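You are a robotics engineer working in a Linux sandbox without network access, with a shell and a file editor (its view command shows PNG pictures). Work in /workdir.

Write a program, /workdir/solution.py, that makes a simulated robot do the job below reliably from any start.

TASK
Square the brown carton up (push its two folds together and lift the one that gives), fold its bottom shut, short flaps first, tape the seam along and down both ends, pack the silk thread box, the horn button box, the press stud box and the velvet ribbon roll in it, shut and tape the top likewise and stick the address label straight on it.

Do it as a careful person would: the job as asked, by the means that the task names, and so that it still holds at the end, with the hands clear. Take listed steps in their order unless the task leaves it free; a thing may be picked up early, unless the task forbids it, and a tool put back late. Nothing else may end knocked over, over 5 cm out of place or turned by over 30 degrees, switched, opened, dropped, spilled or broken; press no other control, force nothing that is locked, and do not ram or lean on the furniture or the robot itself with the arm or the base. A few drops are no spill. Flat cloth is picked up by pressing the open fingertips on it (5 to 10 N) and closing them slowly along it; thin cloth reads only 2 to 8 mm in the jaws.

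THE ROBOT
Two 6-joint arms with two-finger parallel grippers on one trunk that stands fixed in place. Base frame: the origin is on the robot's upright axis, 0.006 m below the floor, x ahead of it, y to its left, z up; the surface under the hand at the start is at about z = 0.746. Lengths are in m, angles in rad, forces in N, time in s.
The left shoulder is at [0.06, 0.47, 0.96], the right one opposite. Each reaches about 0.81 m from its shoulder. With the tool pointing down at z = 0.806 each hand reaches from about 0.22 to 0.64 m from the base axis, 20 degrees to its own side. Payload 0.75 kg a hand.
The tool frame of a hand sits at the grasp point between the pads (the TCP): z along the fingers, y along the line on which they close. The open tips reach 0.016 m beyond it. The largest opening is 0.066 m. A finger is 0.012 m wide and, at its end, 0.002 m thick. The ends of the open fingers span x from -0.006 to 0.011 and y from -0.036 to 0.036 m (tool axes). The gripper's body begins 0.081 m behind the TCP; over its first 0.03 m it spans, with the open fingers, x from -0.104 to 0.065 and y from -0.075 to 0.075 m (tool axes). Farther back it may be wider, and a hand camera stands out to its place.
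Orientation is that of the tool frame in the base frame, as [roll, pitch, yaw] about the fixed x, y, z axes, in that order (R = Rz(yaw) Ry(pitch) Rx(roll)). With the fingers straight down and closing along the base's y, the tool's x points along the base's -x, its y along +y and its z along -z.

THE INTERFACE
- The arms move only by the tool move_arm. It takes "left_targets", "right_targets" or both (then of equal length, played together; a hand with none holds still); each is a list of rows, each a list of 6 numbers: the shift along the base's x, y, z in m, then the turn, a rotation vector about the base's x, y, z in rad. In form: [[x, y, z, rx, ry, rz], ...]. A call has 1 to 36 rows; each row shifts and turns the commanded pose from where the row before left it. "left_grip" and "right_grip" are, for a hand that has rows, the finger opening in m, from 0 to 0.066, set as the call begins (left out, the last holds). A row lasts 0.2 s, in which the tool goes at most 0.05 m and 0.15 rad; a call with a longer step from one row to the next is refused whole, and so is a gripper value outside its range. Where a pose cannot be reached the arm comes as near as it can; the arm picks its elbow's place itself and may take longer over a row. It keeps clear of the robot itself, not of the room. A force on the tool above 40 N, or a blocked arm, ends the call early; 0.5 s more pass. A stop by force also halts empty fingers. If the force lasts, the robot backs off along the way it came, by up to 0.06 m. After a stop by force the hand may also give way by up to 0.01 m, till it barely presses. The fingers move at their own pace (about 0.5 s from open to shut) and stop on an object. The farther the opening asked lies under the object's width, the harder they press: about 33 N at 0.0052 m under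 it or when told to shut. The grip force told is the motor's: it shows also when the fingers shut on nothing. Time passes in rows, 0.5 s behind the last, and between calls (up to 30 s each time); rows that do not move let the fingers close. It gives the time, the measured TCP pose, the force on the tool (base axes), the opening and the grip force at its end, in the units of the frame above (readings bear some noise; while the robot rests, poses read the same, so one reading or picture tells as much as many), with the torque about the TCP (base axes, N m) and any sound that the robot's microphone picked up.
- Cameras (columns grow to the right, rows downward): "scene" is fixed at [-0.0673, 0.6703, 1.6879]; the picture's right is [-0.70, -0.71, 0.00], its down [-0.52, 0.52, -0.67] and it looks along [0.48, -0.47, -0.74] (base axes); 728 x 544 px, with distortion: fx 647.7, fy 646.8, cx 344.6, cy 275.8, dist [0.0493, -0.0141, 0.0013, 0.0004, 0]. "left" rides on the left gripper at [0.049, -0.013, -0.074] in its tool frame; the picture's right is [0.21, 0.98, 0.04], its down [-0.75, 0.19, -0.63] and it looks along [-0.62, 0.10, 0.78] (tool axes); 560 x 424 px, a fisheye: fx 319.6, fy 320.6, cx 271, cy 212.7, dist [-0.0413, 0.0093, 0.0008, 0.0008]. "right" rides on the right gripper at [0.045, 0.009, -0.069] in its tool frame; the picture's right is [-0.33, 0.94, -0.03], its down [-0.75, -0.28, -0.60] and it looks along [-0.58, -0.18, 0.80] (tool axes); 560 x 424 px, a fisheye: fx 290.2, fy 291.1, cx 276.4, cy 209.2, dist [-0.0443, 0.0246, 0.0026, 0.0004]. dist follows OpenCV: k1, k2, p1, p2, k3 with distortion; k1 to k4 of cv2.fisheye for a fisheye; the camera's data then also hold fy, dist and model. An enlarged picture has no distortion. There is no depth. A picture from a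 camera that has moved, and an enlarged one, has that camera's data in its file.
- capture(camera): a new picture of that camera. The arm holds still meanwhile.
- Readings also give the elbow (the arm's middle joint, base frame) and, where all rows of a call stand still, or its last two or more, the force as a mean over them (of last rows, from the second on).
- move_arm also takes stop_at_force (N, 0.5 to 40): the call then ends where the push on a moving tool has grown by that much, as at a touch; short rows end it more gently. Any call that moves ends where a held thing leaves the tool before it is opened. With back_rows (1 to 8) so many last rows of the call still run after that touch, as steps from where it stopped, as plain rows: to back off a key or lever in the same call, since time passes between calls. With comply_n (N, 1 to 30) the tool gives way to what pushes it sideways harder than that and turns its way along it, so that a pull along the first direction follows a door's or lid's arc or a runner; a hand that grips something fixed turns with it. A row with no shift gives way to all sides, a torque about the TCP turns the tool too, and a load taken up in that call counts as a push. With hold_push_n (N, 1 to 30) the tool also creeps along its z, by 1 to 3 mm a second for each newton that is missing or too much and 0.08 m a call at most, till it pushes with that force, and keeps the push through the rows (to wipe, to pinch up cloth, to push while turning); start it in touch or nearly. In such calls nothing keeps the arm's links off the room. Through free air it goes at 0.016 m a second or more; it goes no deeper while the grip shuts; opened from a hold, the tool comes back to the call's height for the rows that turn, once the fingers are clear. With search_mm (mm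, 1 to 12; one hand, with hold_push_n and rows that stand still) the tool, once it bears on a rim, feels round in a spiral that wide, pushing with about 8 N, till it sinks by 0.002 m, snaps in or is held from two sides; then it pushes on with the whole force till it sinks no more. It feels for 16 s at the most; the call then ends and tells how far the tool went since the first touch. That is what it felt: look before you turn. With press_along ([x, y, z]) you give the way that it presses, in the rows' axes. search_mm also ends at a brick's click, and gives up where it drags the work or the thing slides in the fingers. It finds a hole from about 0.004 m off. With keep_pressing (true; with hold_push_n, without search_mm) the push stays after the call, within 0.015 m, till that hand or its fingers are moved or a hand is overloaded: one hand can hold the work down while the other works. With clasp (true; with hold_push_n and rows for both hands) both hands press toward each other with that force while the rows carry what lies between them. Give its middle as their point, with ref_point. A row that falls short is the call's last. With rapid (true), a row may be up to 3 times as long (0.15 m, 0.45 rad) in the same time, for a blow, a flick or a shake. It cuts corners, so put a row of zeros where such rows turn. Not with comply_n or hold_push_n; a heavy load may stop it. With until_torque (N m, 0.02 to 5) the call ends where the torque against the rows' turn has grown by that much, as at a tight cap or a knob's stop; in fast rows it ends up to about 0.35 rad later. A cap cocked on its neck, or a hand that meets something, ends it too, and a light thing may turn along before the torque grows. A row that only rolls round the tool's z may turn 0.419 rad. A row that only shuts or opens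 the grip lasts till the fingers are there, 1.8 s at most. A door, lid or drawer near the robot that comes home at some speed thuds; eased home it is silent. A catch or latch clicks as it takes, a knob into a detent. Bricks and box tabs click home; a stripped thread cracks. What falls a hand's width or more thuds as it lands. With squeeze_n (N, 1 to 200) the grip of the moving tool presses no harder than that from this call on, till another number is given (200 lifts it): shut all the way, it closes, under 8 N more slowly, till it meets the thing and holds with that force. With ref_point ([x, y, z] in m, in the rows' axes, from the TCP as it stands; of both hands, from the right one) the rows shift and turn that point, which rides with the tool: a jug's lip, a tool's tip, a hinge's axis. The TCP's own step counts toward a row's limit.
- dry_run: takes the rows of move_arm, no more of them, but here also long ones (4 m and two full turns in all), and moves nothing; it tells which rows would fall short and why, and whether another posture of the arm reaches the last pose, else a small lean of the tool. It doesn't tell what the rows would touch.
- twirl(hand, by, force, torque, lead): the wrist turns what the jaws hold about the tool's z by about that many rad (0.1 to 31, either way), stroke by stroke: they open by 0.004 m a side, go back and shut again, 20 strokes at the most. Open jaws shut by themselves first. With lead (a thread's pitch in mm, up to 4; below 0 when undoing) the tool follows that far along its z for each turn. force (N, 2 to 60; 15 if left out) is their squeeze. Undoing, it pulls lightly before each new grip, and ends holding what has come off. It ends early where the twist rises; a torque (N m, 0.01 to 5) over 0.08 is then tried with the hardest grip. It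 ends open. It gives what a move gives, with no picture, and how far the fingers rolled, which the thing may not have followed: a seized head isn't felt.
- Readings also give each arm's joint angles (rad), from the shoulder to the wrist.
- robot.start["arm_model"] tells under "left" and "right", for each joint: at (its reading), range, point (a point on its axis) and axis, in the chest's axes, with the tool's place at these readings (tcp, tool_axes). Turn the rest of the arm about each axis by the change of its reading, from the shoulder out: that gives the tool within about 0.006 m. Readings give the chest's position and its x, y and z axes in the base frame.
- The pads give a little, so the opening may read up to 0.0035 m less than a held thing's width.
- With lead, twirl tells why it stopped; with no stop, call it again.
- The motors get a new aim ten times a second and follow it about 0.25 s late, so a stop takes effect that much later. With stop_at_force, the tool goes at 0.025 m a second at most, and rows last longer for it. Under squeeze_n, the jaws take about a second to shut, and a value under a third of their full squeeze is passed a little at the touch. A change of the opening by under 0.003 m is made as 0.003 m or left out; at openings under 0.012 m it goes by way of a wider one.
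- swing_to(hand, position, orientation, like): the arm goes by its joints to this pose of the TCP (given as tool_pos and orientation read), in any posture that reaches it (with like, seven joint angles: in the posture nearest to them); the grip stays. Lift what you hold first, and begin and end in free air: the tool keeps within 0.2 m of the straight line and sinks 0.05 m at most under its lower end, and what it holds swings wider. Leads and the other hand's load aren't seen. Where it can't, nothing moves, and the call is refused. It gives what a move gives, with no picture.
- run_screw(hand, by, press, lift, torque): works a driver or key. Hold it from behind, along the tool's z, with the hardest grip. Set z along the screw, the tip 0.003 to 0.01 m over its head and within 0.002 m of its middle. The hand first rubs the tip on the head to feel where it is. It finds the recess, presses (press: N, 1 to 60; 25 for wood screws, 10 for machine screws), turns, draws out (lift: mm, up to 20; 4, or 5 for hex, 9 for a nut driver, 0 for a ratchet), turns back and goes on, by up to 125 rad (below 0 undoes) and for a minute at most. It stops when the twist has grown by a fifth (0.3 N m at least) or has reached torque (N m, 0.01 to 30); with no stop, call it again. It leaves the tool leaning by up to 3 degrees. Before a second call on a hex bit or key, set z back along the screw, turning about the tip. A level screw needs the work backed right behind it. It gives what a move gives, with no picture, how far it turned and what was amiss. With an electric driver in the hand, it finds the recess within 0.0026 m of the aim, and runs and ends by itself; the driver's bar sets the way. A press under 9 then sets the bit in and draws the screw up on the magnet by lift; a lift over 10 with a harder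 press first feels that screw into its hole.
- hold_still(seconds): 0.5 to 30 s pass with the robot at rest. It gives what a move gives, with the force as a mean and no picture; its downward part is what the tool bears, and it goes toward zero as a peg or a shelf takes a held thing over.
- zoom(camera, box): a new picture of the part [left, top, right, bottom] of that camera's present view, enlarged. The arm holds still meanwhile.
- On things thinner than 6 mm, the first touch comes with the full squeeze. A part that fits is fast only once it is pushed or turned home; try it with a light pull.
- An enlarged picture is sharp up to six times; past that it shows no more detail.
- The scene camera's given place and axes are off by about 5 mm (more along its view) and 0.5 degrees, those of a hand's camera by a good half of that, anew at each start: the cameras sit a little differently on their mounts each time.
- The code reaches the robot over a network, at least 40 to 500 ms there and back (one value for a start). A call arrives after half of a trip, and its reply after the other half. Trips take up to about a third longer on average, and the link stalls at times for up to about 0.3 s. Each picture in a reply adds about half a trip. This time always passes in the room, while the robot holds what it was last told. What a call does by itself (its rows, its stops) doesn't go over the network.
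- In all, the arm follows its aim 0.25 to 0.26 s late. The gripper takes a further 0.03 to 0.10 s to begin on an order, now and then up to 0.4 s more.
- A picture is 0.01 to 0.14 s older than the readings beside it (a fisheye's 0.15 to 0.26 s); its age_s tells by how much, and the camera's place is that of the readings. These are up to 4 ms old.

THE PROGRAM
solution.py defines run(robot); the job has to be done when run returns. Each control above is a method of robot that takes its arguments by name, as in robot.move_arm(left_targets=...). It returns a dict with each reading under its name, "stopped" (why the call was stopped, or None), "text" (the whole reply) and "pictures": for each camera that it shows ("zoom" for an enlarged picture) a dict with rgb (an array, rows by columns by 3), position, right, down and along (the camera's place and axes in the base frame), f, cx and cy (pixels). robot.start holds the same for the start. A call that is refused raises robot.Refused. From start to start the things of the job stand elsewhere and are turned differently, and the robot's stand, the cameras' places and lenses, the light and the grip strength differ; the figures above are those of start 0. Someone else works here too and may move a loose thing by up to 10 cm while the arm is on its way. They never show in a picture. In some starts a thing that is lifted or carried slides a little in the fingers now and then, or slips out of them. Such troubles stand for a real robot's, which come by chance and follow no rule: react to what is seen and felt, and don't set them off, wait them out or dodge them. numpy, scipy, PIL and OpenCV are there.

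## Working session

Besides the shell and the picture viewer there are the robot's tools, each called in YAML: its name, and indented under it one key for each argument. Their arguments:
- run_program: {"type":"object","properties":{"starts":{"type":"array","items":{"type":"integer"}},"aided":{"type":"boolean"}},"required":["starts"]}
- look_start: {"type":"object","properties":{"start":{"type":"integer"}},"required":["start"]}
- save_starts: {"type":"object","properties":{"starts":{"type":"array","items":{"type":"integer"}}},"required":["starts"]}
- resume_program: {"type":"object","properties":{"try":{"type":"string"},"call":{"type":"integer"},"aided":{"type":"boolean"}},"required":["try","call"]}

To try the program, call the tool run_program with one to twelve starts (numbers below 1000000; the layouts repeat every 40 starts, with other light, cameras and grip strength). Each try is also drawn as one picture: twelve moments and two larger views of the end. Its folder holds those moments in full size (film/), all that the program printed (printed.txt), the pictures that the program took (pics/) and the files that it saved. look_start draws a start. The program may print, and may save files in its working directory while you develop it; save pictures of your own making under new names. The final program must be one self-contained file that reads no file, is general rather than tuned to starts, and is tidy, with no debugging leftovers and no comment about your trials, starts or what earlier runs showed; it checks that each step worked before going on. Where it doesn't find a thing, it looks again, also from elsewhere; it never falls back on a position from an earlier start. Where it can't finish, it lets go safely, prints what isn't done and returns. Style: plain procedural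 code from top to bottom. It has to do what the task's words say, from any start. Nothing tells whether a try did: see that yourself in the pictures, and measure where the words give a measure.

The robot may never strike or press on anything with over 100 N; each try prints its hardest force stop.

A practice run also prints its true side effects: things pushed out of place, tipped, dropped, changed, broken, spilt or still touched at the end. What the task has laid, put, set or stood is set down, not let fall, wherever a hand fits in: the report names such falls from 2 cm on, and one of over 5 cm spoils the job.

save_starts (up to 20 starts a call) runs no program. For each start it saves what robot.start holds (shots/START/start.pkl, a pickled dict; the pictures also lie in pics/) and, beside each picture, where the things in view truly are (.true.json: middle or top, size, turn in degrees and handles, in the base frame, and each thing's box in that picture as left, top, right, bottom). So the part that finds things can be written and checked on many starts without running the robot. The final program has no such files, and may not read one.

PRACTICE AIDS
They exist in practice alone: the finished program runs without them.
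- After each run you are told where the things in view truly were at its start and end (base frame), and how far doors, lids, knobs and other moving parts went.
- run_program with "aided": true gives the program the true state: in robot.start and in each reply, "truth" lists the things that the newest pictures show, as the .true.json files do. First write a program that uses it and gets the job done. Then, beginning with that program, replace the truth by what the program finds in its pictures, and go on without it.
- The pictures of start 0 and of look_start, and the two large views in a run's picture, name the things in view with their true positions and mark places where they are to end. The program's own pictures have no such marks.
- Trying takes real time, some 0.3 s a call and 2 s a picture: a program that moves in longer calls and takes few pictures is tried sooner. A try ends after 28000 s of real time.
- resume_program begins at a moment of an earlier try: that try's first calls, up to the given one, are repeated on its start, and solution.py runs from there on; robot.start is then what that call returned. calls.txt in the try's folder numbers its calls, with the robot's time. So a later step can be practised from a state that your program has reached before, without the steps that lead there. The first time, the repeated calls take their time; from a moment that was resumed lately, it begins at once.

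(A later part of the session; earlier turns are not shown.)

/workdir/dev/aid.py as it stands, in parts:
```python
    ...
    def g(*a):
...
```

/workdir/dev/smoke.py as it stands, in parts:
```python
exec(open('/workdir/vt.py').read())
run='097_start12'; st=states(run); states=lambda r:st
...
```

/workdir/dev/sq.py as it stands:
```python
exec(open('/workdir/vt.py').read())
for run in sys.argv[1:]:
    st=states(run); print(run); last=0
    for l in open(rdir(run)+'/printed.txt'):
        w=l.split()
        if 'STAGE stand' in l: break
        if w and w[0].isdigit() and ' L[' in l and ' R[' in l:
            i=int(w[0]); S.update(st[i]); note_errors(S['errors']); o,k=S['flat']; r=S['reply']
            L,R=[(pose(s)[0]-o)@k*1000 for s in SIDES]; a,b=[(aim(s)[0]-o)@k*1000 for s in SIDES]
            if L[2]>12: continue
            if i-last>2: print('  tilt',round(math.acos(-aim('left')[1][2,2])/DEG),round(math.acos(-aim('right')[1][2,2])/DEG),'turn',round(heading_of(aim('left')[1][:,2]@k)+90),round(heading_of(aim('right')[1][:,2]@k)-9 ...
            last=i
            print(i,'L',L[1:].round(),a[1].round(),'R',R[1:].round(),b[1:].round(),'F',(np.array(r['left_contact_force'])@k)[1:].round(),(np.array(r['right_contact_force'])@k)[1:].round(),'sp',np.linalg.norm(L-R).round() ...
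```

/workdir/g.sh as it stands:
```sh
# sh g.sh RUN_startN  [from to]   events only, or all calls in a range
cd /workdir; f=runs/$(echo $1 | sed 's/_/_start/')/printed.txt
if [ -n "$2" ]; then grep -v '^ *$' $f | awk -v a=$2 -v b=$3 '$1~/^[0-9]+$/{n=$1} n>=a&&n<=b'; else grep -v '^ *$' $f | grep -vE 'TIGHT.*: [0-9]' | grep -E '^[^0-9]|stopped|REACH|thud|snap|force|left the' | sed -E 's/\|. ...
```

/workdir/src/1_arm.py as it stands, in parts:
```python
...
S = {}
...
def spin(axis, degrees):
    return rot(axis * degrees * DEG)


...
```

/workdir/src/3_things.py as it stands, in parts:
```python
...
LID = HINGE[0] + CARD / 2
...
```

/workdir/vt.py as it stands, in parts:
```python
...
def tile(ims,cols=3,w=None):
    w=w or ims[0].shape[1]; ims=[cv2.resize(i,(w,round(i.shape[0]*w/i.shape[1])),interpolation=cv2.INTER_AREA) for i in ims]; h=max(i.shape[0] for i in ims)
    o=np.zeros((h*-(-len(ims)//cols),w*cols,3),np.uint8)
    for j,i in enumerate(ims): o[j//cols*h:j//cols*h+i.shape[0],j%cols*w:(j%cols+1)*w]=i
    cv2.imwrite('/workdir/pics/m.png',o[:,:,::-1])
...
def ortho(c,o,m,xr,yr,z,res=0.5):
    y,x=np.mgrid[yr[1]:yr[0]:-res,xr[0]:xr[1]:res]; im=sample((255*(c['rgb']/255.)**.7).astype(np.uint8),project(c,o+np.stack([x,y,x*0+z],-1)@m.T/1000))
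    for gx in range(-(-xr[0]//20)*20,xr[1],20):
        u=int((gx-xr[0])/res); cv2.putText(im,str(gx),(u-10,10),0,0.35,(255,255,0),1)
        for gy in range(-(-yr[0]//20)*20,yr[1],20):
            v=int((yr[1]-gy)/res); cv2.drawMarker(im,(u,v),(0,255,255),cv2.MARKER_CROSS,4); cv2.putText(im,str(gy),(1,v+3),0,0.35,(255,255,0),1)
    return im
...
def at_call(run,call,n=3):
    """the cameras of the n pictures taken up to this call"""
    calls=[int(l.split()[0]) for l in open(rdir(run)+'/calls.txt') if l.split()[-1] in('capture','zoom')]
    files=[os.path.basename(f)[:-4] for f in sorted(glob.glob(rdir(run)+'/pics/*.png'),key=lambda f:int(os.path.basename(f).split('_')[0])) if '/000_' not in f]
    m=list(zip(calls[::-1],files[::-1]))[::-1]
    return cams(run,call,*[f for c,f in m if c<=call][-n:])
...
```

run_program:
  starts: [1,2,4,6]
  aided: true

```text
start 1: the program ran to its end; ended at 1370 s after 613 calls; force stops 0; side effects: none; picture: runs/099_start1/film.png
truly, at the start (base frame, m): brown carton middle [0.439, -0.085, 0.747], turned -101.0 degrees; silk thread box middle [0.356, 0.124, 0.76], turned -93.0 degrees; brown carton inside top [0.395, -0.076, 0.823], turned -101.0 degrees; horn button box middle [0.359, 0.227, 0.759], turned 81.0 degrees; press stud box middle [0.465, 0.207, 0.757], turned -19.0 degrees; velvet ribbon roll middle [0.439, 0.065, 0.758], turned -178.0 degrees; address label middle [0.556, 0.121, 0.82], turned -101.0 degrees; brown carton front bottom flap middle [0.352, -0.067, 0.747], turned to 0.0 degrees (shut 90.0, open 0.0); brown carton left bottom flap middle [0.361, -0.039, 0.753], turned to 0.0 degrees (shut 90.0, open 0.0); brown carton back bottom flap middle [0.322, -0.214, 0.756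], turned to 0.0 degrees (shut 90.0, open 0.0); brown carton left wall middle [0.445, -0.055, 0.753], turned to 2.0 degrees (shut 90.0, open 0.0); black project board middle [0.419, -0.157, 0.739], turned -101.0 degrees; brown carton back wall middle [0.409, -0.232, 0.756], turned to 178.0 degrees (shut 90.0, open 0.0); brown carton right bottom flap middle [0.32, -0.245, 0.749], turned to -0.0 degrees (shut 90.0, open 0.0); brown carton right wall middle [0.403, -0.262, 0.749], turned to 2.0 degrees (shut 90.0, open 0.0); brown carton left top flap middle [0.528, -0.072, 0.753], turned to 0.0 degrees (shut 90.0, open 0.0)
truly, at the end (base frame, m): brown carton middle [0.337, -0.22, 0.871], turned -53.0 degrees; silk thread box middle [0.356, 0.124, 0.76], turned -93.0 degrees; brown carton inside top [0.399, -0.174, 0.916], turned -53.0 degrees; horn button box middle [0.358, 0.227, 0.759], turned 81.0 degrees; press stud box middle [0.464, 0.207, 0.757], turned -19.0 degrees; velvet ribbon roll middle [0.377, 0.351, 0.746], turned 152.0 degrees; address label middle [0.556, 0.121, 0.82], turned -101.0 degrees; brown carton back bottom flap middle [0.43, -0.152, 0.922], turned to 90.3 degrees (shut 90.0, open 0.0); brown carton left bottom flap middle [0.358, -0.12, 0.918], turned to 90.0 degrees (shut 90.0, open 0.0); brown carton back wall middle [0.461, -0.129, 0.871], turned to 90.4 degrees (shut 90.0, open 0.0); brown carton left wall middle [0.335, -0.089, 0.871], turned to 89.6 degrees (shut 90.0, open 0.0); brown carton front bottom flap middle [0.368, -0.197, 0.922], turned to 90.3 degrees (shut 90.0, open 0.0); brown carton right bottom flap middle [0.44, -0.23, 0.918], turned to 90.0 degrees (shut 90.0, open 0.0); brown carton left top flap middle [0.335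, -0.089, 0.787], turned to 0.0 degrees (shut 90.0, open 0.0); brown carton right wall middle [0.463, -0.26, 0.871], turned to 89.6 degrees (shut 90.0, open 0.0); red tape gun middle [0.533, -0.513, 0.774], turned 119.0 degrees
truly, parts that move: brown carton front bottom flap turns from 90 (shut) to 0 (open) degrees: 0 at the start, -1.4 to 90.3 on the way, 90.3 at the end; brown carton left bottom flap turns from 90 (shut) to 0 (open) degrees: 0 at the start, 0 to 142.8 on the way, 90 at the end; brown carton back bottom flap turns from 90 (shut) to 0 (open) degrees: 0 at the start, -2.2 to 90.3 on the way, 90.3 at the end; brown carton left wall turns from 90 (shut) to 0 (open) degrees: 2 at the start, 2 to 135 on the way, 89.6 at the end; brown carton back wall turns from 90 (shut) to 0 (open) degrees: 178 at the start, 45 to 178 on the way, 90.4 at the end; brown carton right bottom flap turns from 90 (shut) to 0 (open) degrees: -0 at the start, -0 to 105.8 on the way, 90 at the end; brown carton right wall turns from 90 (shut) to 0 (open) degrees: 2 at the start, 2 to 135 on the way, 89.6 at the end; brown carton left top flap turns from 90 (shut) to 0 (open) degrees: 0 at the start, 0 to 0 on the way, 0 at the end

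start 2: the program ran to its end; ended at 1290 s after 608 calls; force stops 1, the hardest at 58 N; side effects: none; picture: runs/099_start2/film.png
truly, at the start (base frame, m): brown carton middle [0.424, -0.089, 0.758], turned -90.0 degrees; silk thread box middle [0.288, 0.1, 0.772], turned 90.0 degrees; brown carton inside top [0.38, -0.089, 0.835], turned -90.0 degrees; horn button box middle [0.346, 0.249, 0.771], turned 147.0 degrees; press stud box middle [0.48, 0.257, 0.769], turned -102.0 degrees; velvet ribbon roll middle [0.377, 0.079, 0.77], turned 155.0 degrees; address label middle [0.498, 0.136, 0.832], turned -90.0 degrees; brown carton left bottom flap middle [0.339, -0.059, 0.765], turned to 0.0 degrees (shut 90.0, open 0.0); brown carton front bottom flap middle [0.336, -0.089, 0.758], turned to 0.0 degrees (shut 90.0, open 0.0); brown carton left wall middle [0.424, -0.059, 0.765], turned to 2.0 degrees (shut 90.0, open 0.0); brown carton back bottom flap middle [0.336, -0.239, 0.768], turned to 0.0 degrees (shut 90.0, open 0.0); black project board middle [0.42, -0.164, 0.751], turned -90.0 degrees; brown carton back wall middle [0.425, -0.239, 0.768], turned to 178.0 degrees (shut 90.0, open 0.0); brown carton right bottom flap middle [0.34, -0.269, 0.761], turned to -0.0 degrees (shut 90.0, open 0.0); brown carton left top flap middle [0.509, -0.058, 0.765], turned to 0.0 degrees (shut 90.0, open 0.0); brown carton front top flap middle [0.513, -0.088, 0.758], turned to 0.0 degrees (shut 90.0, open 0.0)
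truly, at the end (base frame, m): brown carton middle [0.504, -0.197, 0.809], turned -68.0 degrees; silk thread box middle [0.44, -0.155, 0.78], turned -65.0 degrees; brown carton inside top [0.433, -0.226, 0.764], turned -68.0 degrees; horn button box middle [0.364, -0.171, 0.779], turned -68.0 degrees; press stud box middle [0.395, -0.244, 0.775], turned 112.0 degrees; velvet ribbon roll middle [0.437, -0.175, 0.809], turned -145.0 degrees; address label middle [0.498, 0.136, 0.832], turned -90.0 degrees; brown carton back top flap middle [0.343, -0.261, 0.892], turned to -31.1 degrees (shut 90.0, open 0.0); brown carton right top flap middle [0.48, -0.343, 0.888], turned to -32.1 degrees (shut 90.0, open 0.0); brown carton back wall middle [0.361, -0.254, 0.809], turned to 89.8 degrees (shut 90.0, open 0.0); brown carton left top flap middle [0.381, -0.098, 0.879], turned to -52.8 degrees (shut 90.0, open 0.0); brown carton right wall middle [0.472, -0.324, 0.809], turned to 90.2 degrees (shut 90.0, open 0.0); brown carton front top flap middle [0.523, -0.189, 0.892], turned to -33.5 degrees (shut 90.0, open 0.0); brown carton left wall middle [0.392, -0.126, 0.809], turned to 90.2 degrees (shut 90.0, open 0.0); brown carton back bottom flap middle [0.396, -0.239, 0.758], turned to 90.0 degrees (shut 90.0, open 0.0); brown carton right bottom flap middle [0.458, -0.289, 0.762], turned to 89.7 degrees (shut 90.0, open 0.0)
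truly, parts that move: brown carton left bottom flap turns from 90 (shut) to 0 (open) degrees: 0 at the start, 0 to 139.2 on the way, 89.7 at the end; brown carton front bottom flap turns from 90 (shut) to 0 (open) degrees: 0 at the start, -1.5 to 90.3 on the way, 90 at the end; brown carton left wall turns from 90 (shut) to 0 (open) degrees: 2 at the start, 2 to 135 on the way, 90.2 at the end; brown carton back bottom flap turns from 90 (shut) to 0 (open) degrees: 0 at the start, -2.7 to 90.3 on the way, 90 at the end; brown carton back wall turns from 90 (shut) to 0 (open) degrees: 178 at the start, 45 to 178 on the way, 89.8 at the end; brown carton right bottom flap turns from 90 (shut) to 0 (open) degrees: -0 at the start, -0 to 105.5 on the way, 89.7 at the end; brown carton left top flap turns from 90 (shut) to 0 (open) degrees: 0 at the start, -99 to 0 on the way, -52.8 at the end; brown carton front top flap turns from 90 (shut) to 0 (open) degrees: 0 at the start, -61.3 to 5.5 on the way, -33.5 at the end

start 4: the program ran to its end; ended at 1200 s after 569 calls; force stops 1, the hardest at 41 N; side effects: none; picture: runs/099_start4/film.png
truly, at the start (base frame, m): brown carton middle [0.495, -0.209, 0.759], turned -95.0 degrees; silk thread box middle [0.375, -0.003, 0.772], turned -9.0 degrees; brown carton inside top [0.45, -0.205, 0.836], turned -95.0 degrees; horn button box middle [0.398, 0.114, 0.771], turned -73.0 degrees; press stud box middle [0.547, 0.12, 0.769], turned 72.0 degrees; velvet ribbon roll middle [0.492, -0.016, 0.771], turned -97.0 degrees; address label middle [0.589, 0.009, 0.832], turned -95.0 degrees; brown carton left bottom flap middle [0.413, -0.172, 0.765], turned to 0.0 degrees (shut 90.0, open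 0.0); brown carton front bottom flap middle [0.406, -0.201, 0.759], turned to 0.0 degrees (shut 90.0, open 0.0); label feeder middle [0.614, 0.007, 0.795], turned -95.0 degrees; brown carton back bottom flap middle [0.393, -0.351, 0.768], turned to 0.0 degrees (shut 90.0, open 0.0); brown carton left wall middle [0.497, -0.179, 0.765], turned to 2.0 degrees (shut 90.0, open 0.0); black project board middle [0.483, -0.283, 0.751], turned -95.0 degrees; brown carton right bottom flap middle [0.395, -0.381, 0.762], turned to -0.0 degrees (shut 90.0, open 0.0); brown carton back wall middle [0.482, -0.358, 0.768], turned to 178.0 degrees (shut 90.0, open 0.0); brown carton right wall middle [0.479, -0.388, 0.762], turned to 2.0 degrees (shut 90.0, open 0.0)
truly, at the end (base frame, m): brown carton middle [0.496, 0.005, 0.81], turned -27.0 degrees; silk thread box middle [0.441, -0.005, 0.779], turned 158.0 degrees; brown carton inside top [0.462, -0.063, 0.765], turned -27.0 degrees; horn button box middle [0.408, -0.076, 0.778], turned 156.0 degrees; press stud box middle [0.482, -0.117, 0.776], turned 157.0 degrees; velvet ribbon roll middle [0.359, 0.024, 0.771], turned -95.0 degrees; address label middle [0.602, 0.027, 0.832], turned -98.0 degrees; brown carton back top flap middle [0.424, -0.152, 0.893], turned to -30.0 degrees (shut 90.0, open 0.0); brown carton left top flap middle [0.356, -0.011, 0.892], turned to -21.9 degrees (shut 90.0, open 0.0); brown carton back wall middle [0.433, -0.135, 0.81], turned to 92.6 degrees (shut 90.0, open 0.0); brown carton front top flap middle [0.504, 0.02, 0.895], turned to -25.2 degrees (shut 90.0, open 0.0); black project board middle [0.483, -0.283, 0.751], turned -95.0 degrees; brown carton left wall middle [0.369,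 -0.017, 0.81], turned to 87.4 degrees (shut 90.0, open 0.0); brown carton right top flap middle [0.577, -0.12, 0.889], turned to -29.9 degrees (shut 90.0, open 0.0)
truly, parts that move: brown carton left bottom flap turns from 90 (shut) to 0 (open) degrees: 0 at the start, -0.1 to 140.1 on the way, 89.8 at the end; brown carton front bottom flap turns from 90 (shut) to 0 (open) degrees: 0 at the start, -1.4 to 90.3 on the way, 90.1 at the end; brown carton back bottom flap turns from 90 (shut) to 0 (open) degrees: 0 at the start, -2.3 to 90.3 on the way, 90.1 at the end; brown carton left wall turns from 90 (shut) to 0 (open) degrees: 2 at the start, 2 to 135 on the way, 87.4 at the end; brown carton right bottom flap turns from 90 (shut) to 0 (open) degrees: -0 at the start, -0 to 100.2 on the way, 89.8 at the end; brown carton back wall turns from 90 (shut) to 0 (open) degrees: 178 at the start, 45 to 178 on the way, 92.6 at the end; brown carton right wall turns from 90 (shut) to 0 (open) degrees: 2 at the start, 2 to 135 on the way, 89.9 at the end; brown carton left top flap turns from 90 (shut) to 0 (open) degrees: 0 at the start, -46.7 to 0 on the way, -21.9 at the end

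start 6: the program ran to its end; ended at 1592 s after 819 calls; force stops 0; side effects: swap carton front bottom is still touched; picture: runs/099_start6/film.png
truly, at the start (base frame, m): silk thread box middle [0.401, 0.124, 0.778], turned -115.0 degrees; brown carton inside top [0.447, -0.066, 0.839], turned -102.0 degrees; horn button box middle [0.43, 0.28, 0.777], turned -110.0 degrees; press stud box middle [0.502, 0.178, 0.774], turned -136.0 degrees; velvet ribbon roll middle [0.483, 0.093, 0.776], turned 31.0 degrees; address label middle [0.612, 0.128, 0.836], turned -102.0 degrees; brown carton back bottom flap middle [0.371, -0.203, 0.772], turned to 0.0 degrees (shut 90.0, open 0.0); brown carton right bottom flap middle [0.369, -0.233, 0.765], turned to -0.0 degrees (shut 90.0, open 0.0); brown carton front bottom flap middle [0.404, -0.056, 0.763], turned to 0.0 degrees (shut 90.0, open 0.0); brown carton left bottom flap middle [0.414, -0.028, 0.769], turned to 0.0 degrees (shut 90.0, open 0.0); brown carton back wall middle [0.458, -0.222, 0.772], turned to 178.0 degrees (shut 90.0, open 0.0); black project board middle [0.469, -0.148, 0.755], turned -102.0 degrees; brown carton right wall middle [0.451, -0.252, 0.765], turned to 2.0 degrees (shut 90.0, open 0.0); brown carton left wall middle [0.497, -0.046, 0.769], turned to 2.0 degrees (shut 90.0, open 0.0); brown carton back top flap middle [0.545, -0.241, 0.772], turned to 0.0 degrees (shut 90.0, open 0.0); brown carton right top flap middle [0.534, -0.27, 0.765], turned to -0.0 degrees (shut 90.0, open 0.0)
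truly, at the end (base frame, m): brown carton middle [0.34, -0.214, 0.887], turned -52.0 degrees; silk thread box middle [0.401, 0.125, 0.778], turned -116.0 degrees; brown carton inside top [0.4, -0.167, 0.932], turned -52.0 degrees; horn button box middle [0.43, 0.28, 0.777], turned -110.0 degrees; press stud box middle [0.502, 0.178, 0.774], turned -136.0 degrees; velvet ribbon roll middle [0.473, 0.352, 0.764], turned 61.0 degrees; address label middle [0.612, 0.128, 0.836], turned -103.0 degrees; brown carton left bottom flap middle [0.359, -0.114, 0.935], turned to 88.0 degrees (shut 90.0, open 0.0); brown carton left wall middle [0.336, -0.083, 0.887], turned to 88.9 degrees (shut 90.0, open 0.0); brown carton back bottom flap middle [0.439, -0.14, 0.961], turned to 52.5 degrees (shut 90.0, open 0.0); brown carton front bottom flap middle [0.364, -0.195, 0.961], turned to 53.7 degrees (shut 90.0, open 0.0); red tape gun middle [0.402, -0.459, 0.79], turned 12.0 degrees; brown carton back wall middle [0.463, -0.121, 0.887], turned to 91.1 degrees (shut 90.0, open 0.0); brown carton left top flap middle [0.336, -0.083, 0.802], turned to 0.0 degrees (shut 90.0, open 0.0); brown carton right bottom flap middle [0.444, -0.221, 0.936], turned to 87.9 degrees (shut 90.0, open 0.0); brown carton front top flap middle [0.341, -0.213, 0.799], turned to 1.1 degrees (shut 90.0, open 0.0)
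truly, parts that move: brown carton back bottom flap turns from 90 (shut) to 0 (open) degrees: 0 at the start, -1.7 to 90.3 on the way, 52.5 at the end; brown carton right bottom flap turns from 90 (shut) to 0 (open) degrees: -0 at the start, -0 to 106 on the way, 87.9 at the end; brown carton front bottom flap turns from 90 (shut) to 0 (open) degrees: 0 at the start, -1.5 to 90.3 on the way, 53.7 at the end; brown carton left bottom flap turns from 90 (shut) to 0 (open) degrees: 0 at the start, 0 to 139.6 on the way, 88 at the end; brown carton back wall turns from 90 (shut) to 0 (open) degrees: 178 at the start, 45 to 178 on the way, 91.1 at the end; brown carton right wall turns from 90 (shut) to 0 (open) degrees: 2 at the start, 2 to 135 on the way, 88.9 at the end; brown carton left wall turns from 90 (shut) to 0 (open) degrees: 2 at the start, 2 to 135 on the way, 88.9 at the end; brown carton back top flap turns from 90 (shut) to 0 (open) degrees: 0 at the start, -0.7 to 1.7 on the way, -0.4 at the end
```

```bash
cd /workdir; cat > k.sh <<'EOF'
# sh k.sh RUN starts...   compact events
cd /workdir; n=$1; shift; for r in "$@"; do echo; echo "== $r"; G="STAGE|Trouble|REACH|thud|tape|DRAG|SLIDE|ASIDE|roller|END|GAVE|File|Error|_at${X:+|$X}" C=90 sh g.sh ${n}_$r | sed -E 's/; the commanded.*//; s/stopped in row/row/; s/Trouble:/!/; s/STAGE ([a-z0-9]*) at /\U\1 /; s/ +$//; s/^ //' | uniq -c | sed -E 's/^ *1 //; s/^ *([0-9]+) /\1x /' | tr '\n' ';'; done
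EOF
sh k.sh 099 1 2 4 6;  python3 dev/sq.py 099_start1 099_start2 099_start4 099_start6 | sed 's/\.0//g; s/\.//g; s/ \+/ /g; s/\[ /[/g' | grep -vE 'sp 39'
```

```text
== 1
SURVEY 0;THINGS 87;SQUARE 122;ASIDE velve;STAND 170;BRACE 184;SEAL1 199;DRAG gun [30,-1,0] 16;roller q0.63/101 [3,2,0] [-6,1,0] slip [0,-3,0];roller q0.77/39 [0,1,0] [2,0,2] slip [0,-14,0];tape -7 -7 -5 37 37 36 65 65 65 65 64 63 62 61 62 40 39;! the tape has a gap;roller q0.67/102 [0,1,0] [1,0,-2] slip [1,-6,1];roller q0.77/41 [0,-1,0] [0,0,-1] slip [0,-17,0];tape -7 -7 -5 37 38 36 65 64 65 64 64 63 62 61 62 40 39;! the tape has a gap;roller q0.63/106 [-2,1,0] [2,1,0] slip [0,-4,0];roller q0.72/41 [1,1,0] [3,-2,4] slip [-1,-16,0];tape -7 -7 -5 37 38 36 65 65 65 64 64 63 62 61 61 40 39;! the tape has a gap;roller q0.63/101 [-2,1,0] [3,1,-1] slip [0,-12,1];! the tape gun has slid in the jaws;roller q0.72/41 [1,1,0] [3,-1,3] slip [0,-14,0];roller q0.64/104 [-2,1,0] [3,0,0] slip [1,-2,0];! row 19 (right hand): the held thing left the tool;609x R[443 -550 956] e[0 0 0] F[-1 1 0] row 19 (right hand): the held thing left;GAVE UP seal1;END 613 1370;
== 2
SURVEY 0;THINGS 95;SQUARE 121;ASIDE velve;SLIDE [-19,0,0] 0;STAND 172;BRACE 186;SEAL1 200;roller q0.75/61 [-2,0,0] [4,0,0] slip [0,-6,-1];roller q0.64/39 [0,3,1] [2,-5,9] slip [-1,-13,0];tape - - - 40 41 40 52 52 53 53 53 53 53 52 38 36 37;tape 17 13 14 40 40 39 49 47 45 43 43 42 41 39 40 41 42;ASIDE 323;TURN 327;OPEN 350;SILK 389;HORN 408;PRESS 442;! row 7 (right hand): the held thing left the tool;VELVET 496;! row 1 (right hand): the force on the tool passed its limit at 58 N (th;3x ! there is no room to take the velvet ribbon roll;GAVE UP velvet;END 608 1290;
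== 4
SURVEY 0;THINGS 90;SQUARE 118;ASIDE silk;SLIDE [-79,30,0] -1;STAND 169;BRACE 185;SEAL1 199;roller q0.75/93 [-2,1,0] [0,-1,0] slip [0,2,0];roller q0.67/46 [0,1,0] [1,0,2] slip [-1,1,-1];tape 18 21 26 59 59 57 65 67 68 67 67 66 65 64 46 42 40;ASIDE 320;TURN 324;OPEN 348;SILK 385;HORN 428;PRESS 470;VELVET 505;! row 13 (right hand): the force on the tool passed its limit at 41 N (t;3x ! there is no room to take the velvet ribbon roll;GAVE UP velvet;END 569 1200;
== 6
SURVEY 0;THINGS 94;SQUARE 119;ASIDE velve;STAND 160;BRACE 175;SEAL1 190;! a hand fell short;roller q0.77/55 [0,0,0] [-1,0,0] slip [0,-15,0];roller q0.63/94 [1,2,0] [-3,1,-1] slip [-1,-14,0];! the tape gun has slid in the jaws;roller q0.77/55 [0,-1,0] [-2,0,-1] slip [0,-16,0];roller q0.60/95 [5,2,-1] [-8,-1,-2] slip [0,-14,-1];! the tape gun has slid in the jaws;roller q0.80/55 [0,0,0] [0,0,1] slip [0,-15,0];roller q0.62/93 [-1,1,0] [-1,1,0] slip [-1,-14,0];! the tape gun has slid in the jaws;roller q0.79/56 [0,0,0] [0,1,0] slip [0,-16,0];! the tape gun can't be taken;roller q0.64/94 [0,2,0] [-1,1,0] slip [-1,-13,0];! the tape gun has slid in the jaws;roller q0.78/55 [0,0,0] [-1,0,1] slip [0,-15,0];roller q0.65/93 [-1,1,0] [0,1,0] slip [-1,-13,0];! the tape gun has slid in the jaws;roller q0.79/55 [0,0,0] [0,1,0] slip [0,-16,0];roller q0.62/94 [6,2,0] [-8,1,-2] slip [-1,-14,0];! the tape gun has slid in the jaws;roller q0.76/55 [0,0,0] [-1,0,0] slip [0,-15,0];roller q0.63/94 [1,2,0] [-3,1,-1] slip [-1,-14,0];! the tape gun has slid in the jaws;roller q0.79/55 [0,0,0] [0,-1,1] slip [0,-15,0];! the tape gun can't be taken;roller q0.63/95 [-4,2,1] [2,2,0] slip [-1,-13,0];! the tape gun has slid in the jaws;roller q0.79/54 [1,0,0] [0,0,0] slip [0,-15,0];roller q0.63/94 [-1,2,0] [-2,1,-1] slip [-1,-12,0];! the tape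 gun has slid in the jaws;roller q0.78/54 [0,0,0] [-1,0,0] slip [0,-15,0];roller q0.63/92 [-3,1,0] [1,2,1] slip [-1,-14,0];! the tape gun has slid in the jaws;roller q0.78/55 [1,0,0] [-1,-1,1] slip [0,-15,0];roller q0.63/93 [1,2,0] [-4,1,0] slip [-1,-13,0];! the tape gun has slid in the jaws;roller q0.79/54 [0,-1,0] [-1,0,-2] slip [0,-15,0];! the tape gun can't be taken;roller q0.60/94 [1,2,0] [-3,1,0] slip [-1,-13,0];! the tape gun has slid in the jaws;roller q0.79/54 [1,0,0] [0,0,1] slip [0,-15,0];roller q0.64/95 [2,2,0] [-4,2,-1] slip [-1,-13,0];! the tape gun has slid in the jaws;roller q0.76/54 [-1,1,0] [0,0,1] slip [0,-14,0];roller q0.63/94 [0,2,0] [-2,1,-1] slip [0,-12,0];! the tape gun has slid in the jaws;roller q0.80/54 [0,0,0] [0,1,1] slip [0,-14,0];roller q0.62/94 [-4,2,0] [1,2,1] slip [-1,-10,0];! the tape gun has slid in the jaws;roller q0.78/54 [1,0,0] [-1,0,0] slip [0,-14,0];! the tape gun can't be taken;GAVE UP seal1;END 819 1592;099_start1
 tilt 23 25 turn 30 -15 x -37 -36
152 L [11 4] 15 R [-377 5] [-379 -1] F [7 11] [-7 23] sp 388 W 2
153 L [12 4] 15 R [-373 8] [-375 9] F [-6 -4] [0 -5] sp 385 W 2
 tilt 23 25 turn 30 -15 x -37 -37
156 L [2 4] -9 R [-366 5] [-356 8] F [17 8] [-16 6] sp 367 W 2
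157 L [3 3] -9 R [-346 77] [-339 78] F [16 8] [-12 -1] sp 357 W 30
099_start2
 tilt 23 25 turn 15 -15 x -38 -22
154 L [11 3] 16 R [-375 7] [-374 8] F [-1 -3] [-0 -7] sp 386 W 2
 tilt 23 25 turn 15 -15 x -35 -22
157 L [1 3] -6 R [-369 8] [-354 8] F [25 15] [-17 -4] sp 370 W 2
158 L [1 3] -6 R [-348 81] [-336 78] F [24 15] [-13 -0] sp 358 W 31
099_start4
 tilt 23 25 turn 0 0 x -24 -24
153 L [12 5] 16 R [-375 5] [-374 7] F [-8 -4] [-1 -7] sp 387 W 2
155 L [4 4] -8 R [-368 7] [-355 7] F [18 12] [-18 -4] sp 373 W 2
156 L [4 4] -8 R [-347 80] [-337 77] F [21 9] [-12 -0] sp 359 W 32
099_start6
 tilt 23 25 turn 30 -30 x -38 -23
144 L [12 3] 16 R [-377 4] [-378 -1] F [6 9] [-4 18] sp 389 W 2
145 L [13 3] 16 R [-374 7] [-374 8] F [-3 -3] [-0 -4] sp 388 W 2
146 L [3 3] -11 R [-364 6] [-354 8] F [14 7] [-16 6] sp 368 W 2
147 L [4 3] -11 R [-344 78] [-336 78] F [14 7] [-10 -2] sp 356 W 30
```

```bash
cd /workdir && n=$(grep -n -m1 'roller q' runs/099_start1/printed.txt | cut -d: -f1); sed -n "$((n-3)),$((n+32))p" runs/099_start1/printed.txt | sed -E 's/ [BFLR][BT]=(89|90)//g; s/ +/ /g; s/\[ /[/g; s/W90 //; s/ t90//; s/ g[0-9.]+//g; s/ [01]d//g' | cut -c1-90; ls runs/099_start1/v3[0-4]*; sh g.sh 099_6 | grep -B1 -A1 'fell short' | cut -c1-250
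```

```text
271 R[371 -497 757] e[-1 -2 -2] F[1 -2 2] 
273 R[426 -499 941] e[-3 0 -3] F[9 1 -4] 
274 R[526 -318 1053] e[-1 0 -9] F[9 2 -4] 
 roller q0.63/101 [3,2,0] [-6,1,0] slip [0,-3,0] 
278 L[358 -107 928] e[4 -10 46] 5d F[1 -3 25] 
279 R[510 -298 1047] e[-2 -2 -10] F[9 1 -2] 
280 R[512 -296 1057] e[0 0 0] F[0 0 -9] 
281 R[501 -281 1059] e[2 -3 -1] F[11 0 -2] 
282 R[499 -279 1060] e[3 -4 0] 2d F[11 -1 -2] 
283 R[497 -277 1060] e[3 -5 -1] 2d F[11 -1 -2] | c[337,-217,871] y-54 FT=4 
284 R[494 -275 1061] e[3 -6 0] 3d F[11 -2 -2] 
285 R[491 -272 1061] e[2 -6 -1] 3d F[11 -2 -2] heard: rip 
286 R[485 -265 1081] e[2 -7 -6] 3d F[4 -4 -10] heard: rip | c[337,-217,872] y-54 FT=4 
287 R[487 -265 1119] e[-1 -1 -8] F[9 4 0] | c[337,-217,871] y-54 FT=4 
288 R[489 -263 1110] e[1 1 14] 3d F[7 1 15] heard: rip | c[338,-216,871] y-54 FT=4 
289 R[448 -214 1108] e[-2 -2 12] 2d F[6 2 10] heard: rip, rip 
290 L[357 -80 960] e[-1 2 -3] F[6 -8 -3] 
292 L[422 -96 953] e[0 3 2] F[-13 12 -1] 
293 L[423 -101 951] e[2 -2 0] F[-10 9 1] 
294 L[420 -98 949] e[-2 1 -1] F[14 -12 -1] 
295 L[420 -101 927] e[-2 -2 6] F[7 -8 10] 
296 L[420 -99 926] e[1 -9 48] 5d F[11 -10 25] 
297 R[362 -93 1107] e[2 -3 10] 2d F[-1 -7 4] heard: rip, rip, rip, rip 
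298 R[313 -26 1097] e[1 -3 6] F[0 -9 1] heard: rip, rip 
299 R[245 61 1040] e[-4 -1 -7] F[2 -13 -6] 
300 R[248 57 1003] e[-3 -1 -9] F[0 3 -1] 
301 R[253 59 1010] e[2 0 -2] F[-1 -4 -7] 
302 R[260 44 1021] e[-4 3 -1] F[-2 15 -5] 
303 R[261 42 1022] e[-6 4 -2] F[-3 16 -4] 
304 R[262 39 1023] e[-7 4 -2] 2d F[-3 16 -4] 
305 R[264 36 1026] e[-8 5 -1] 2d F[-3 16 -5] heard: rip 
306 R[267 33 975] e[-7 4 -3] 2d F[-3 5 0] heard: rip 
307 R[300 -16 1032] e[-13 9 4] 3d F[-4 16 1] 
308 R[318 -38 1049] e[-13 10 10] 4d F[-5 14 5] | c[339,-217,871] y-54 FT=4 
309 R[331 -56 1057] e[-12 10 14] 5d F[-4 13 7] 
310 R[312 -26 1037] e[-2 0 -6] F[-1 -9 -7] 
runs/099_start1/v315_roller.jpg
runs/099_start1/v326_carton.jpg
runs/099_start1/v341_carton.jpg
runs/099_start1/v349_carton.jpg
 gun q0.80/111 [-1,1,0] 0 
Trouble: a hand fell short
 roller q0.77/55 [0,0,0] [-1,0,0] slip [0,-15,0] 
```

```bash
cd /workdir && grep -B3 -A1 'fell short' runs/099_start6/printed.txt | cut -c1-330; cat > dev/ends.py <<'EOF'
exec(open('/workdir/vt.py').read())
ims=[]
for a in sys.argv[1:]:
    run,n,cam,end=a.split(':'); cs={c['name'][0]:c for c in at_call(run.replace('_','_start'),int(n),3)}; c,k=S['carton']
    if end=='t': ims.append(ortho(cs[cam],c,k@spin(Z,90),(-120,120),(-90,90),LID*1000,0.6))
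    else:
        s=1 if end=='l' else -1; m=k@np.column_stack([-s*X,Z,s*Y]); ims.append(ortho(cs[cam],c+Z*LID,m,(-80,80),(-95,25),108.3,0.4))
tile(ims,min(4,len(ims)),360)
EOF
for r in 1 2 4; do grep -B3 ' tape [0-9-]* [0-9-]' runs/099_start$r/printed.txt | grep -oE '^[0-9]+ R' | tr '\n' ' '; echo; done; python3 dev/ends.py 099_1:331:r:r 099_2:323:r:r 099_4:320:r:r 097_13:417:r:r
```

```text
251 R[ 382 -480 823] e[ 0 -1 -1] 0d F[ 5 -2 -3] g49.8   
252 R[ 382 -481 774] e[ 1 -2 -1] 0d F[2 0 4] g49.8   
253 R[ 382 -480 773] e[ 1 -2 -2] 0d F[1 0 2] g22.5   
Trouble: a hand fell short
256 R[ 360 -488 882] e[3 0 3] 1d F[ -1 2 -10] g21.9   
327 R 416 R 506 R 
314 R 319 R 
316 R 
```

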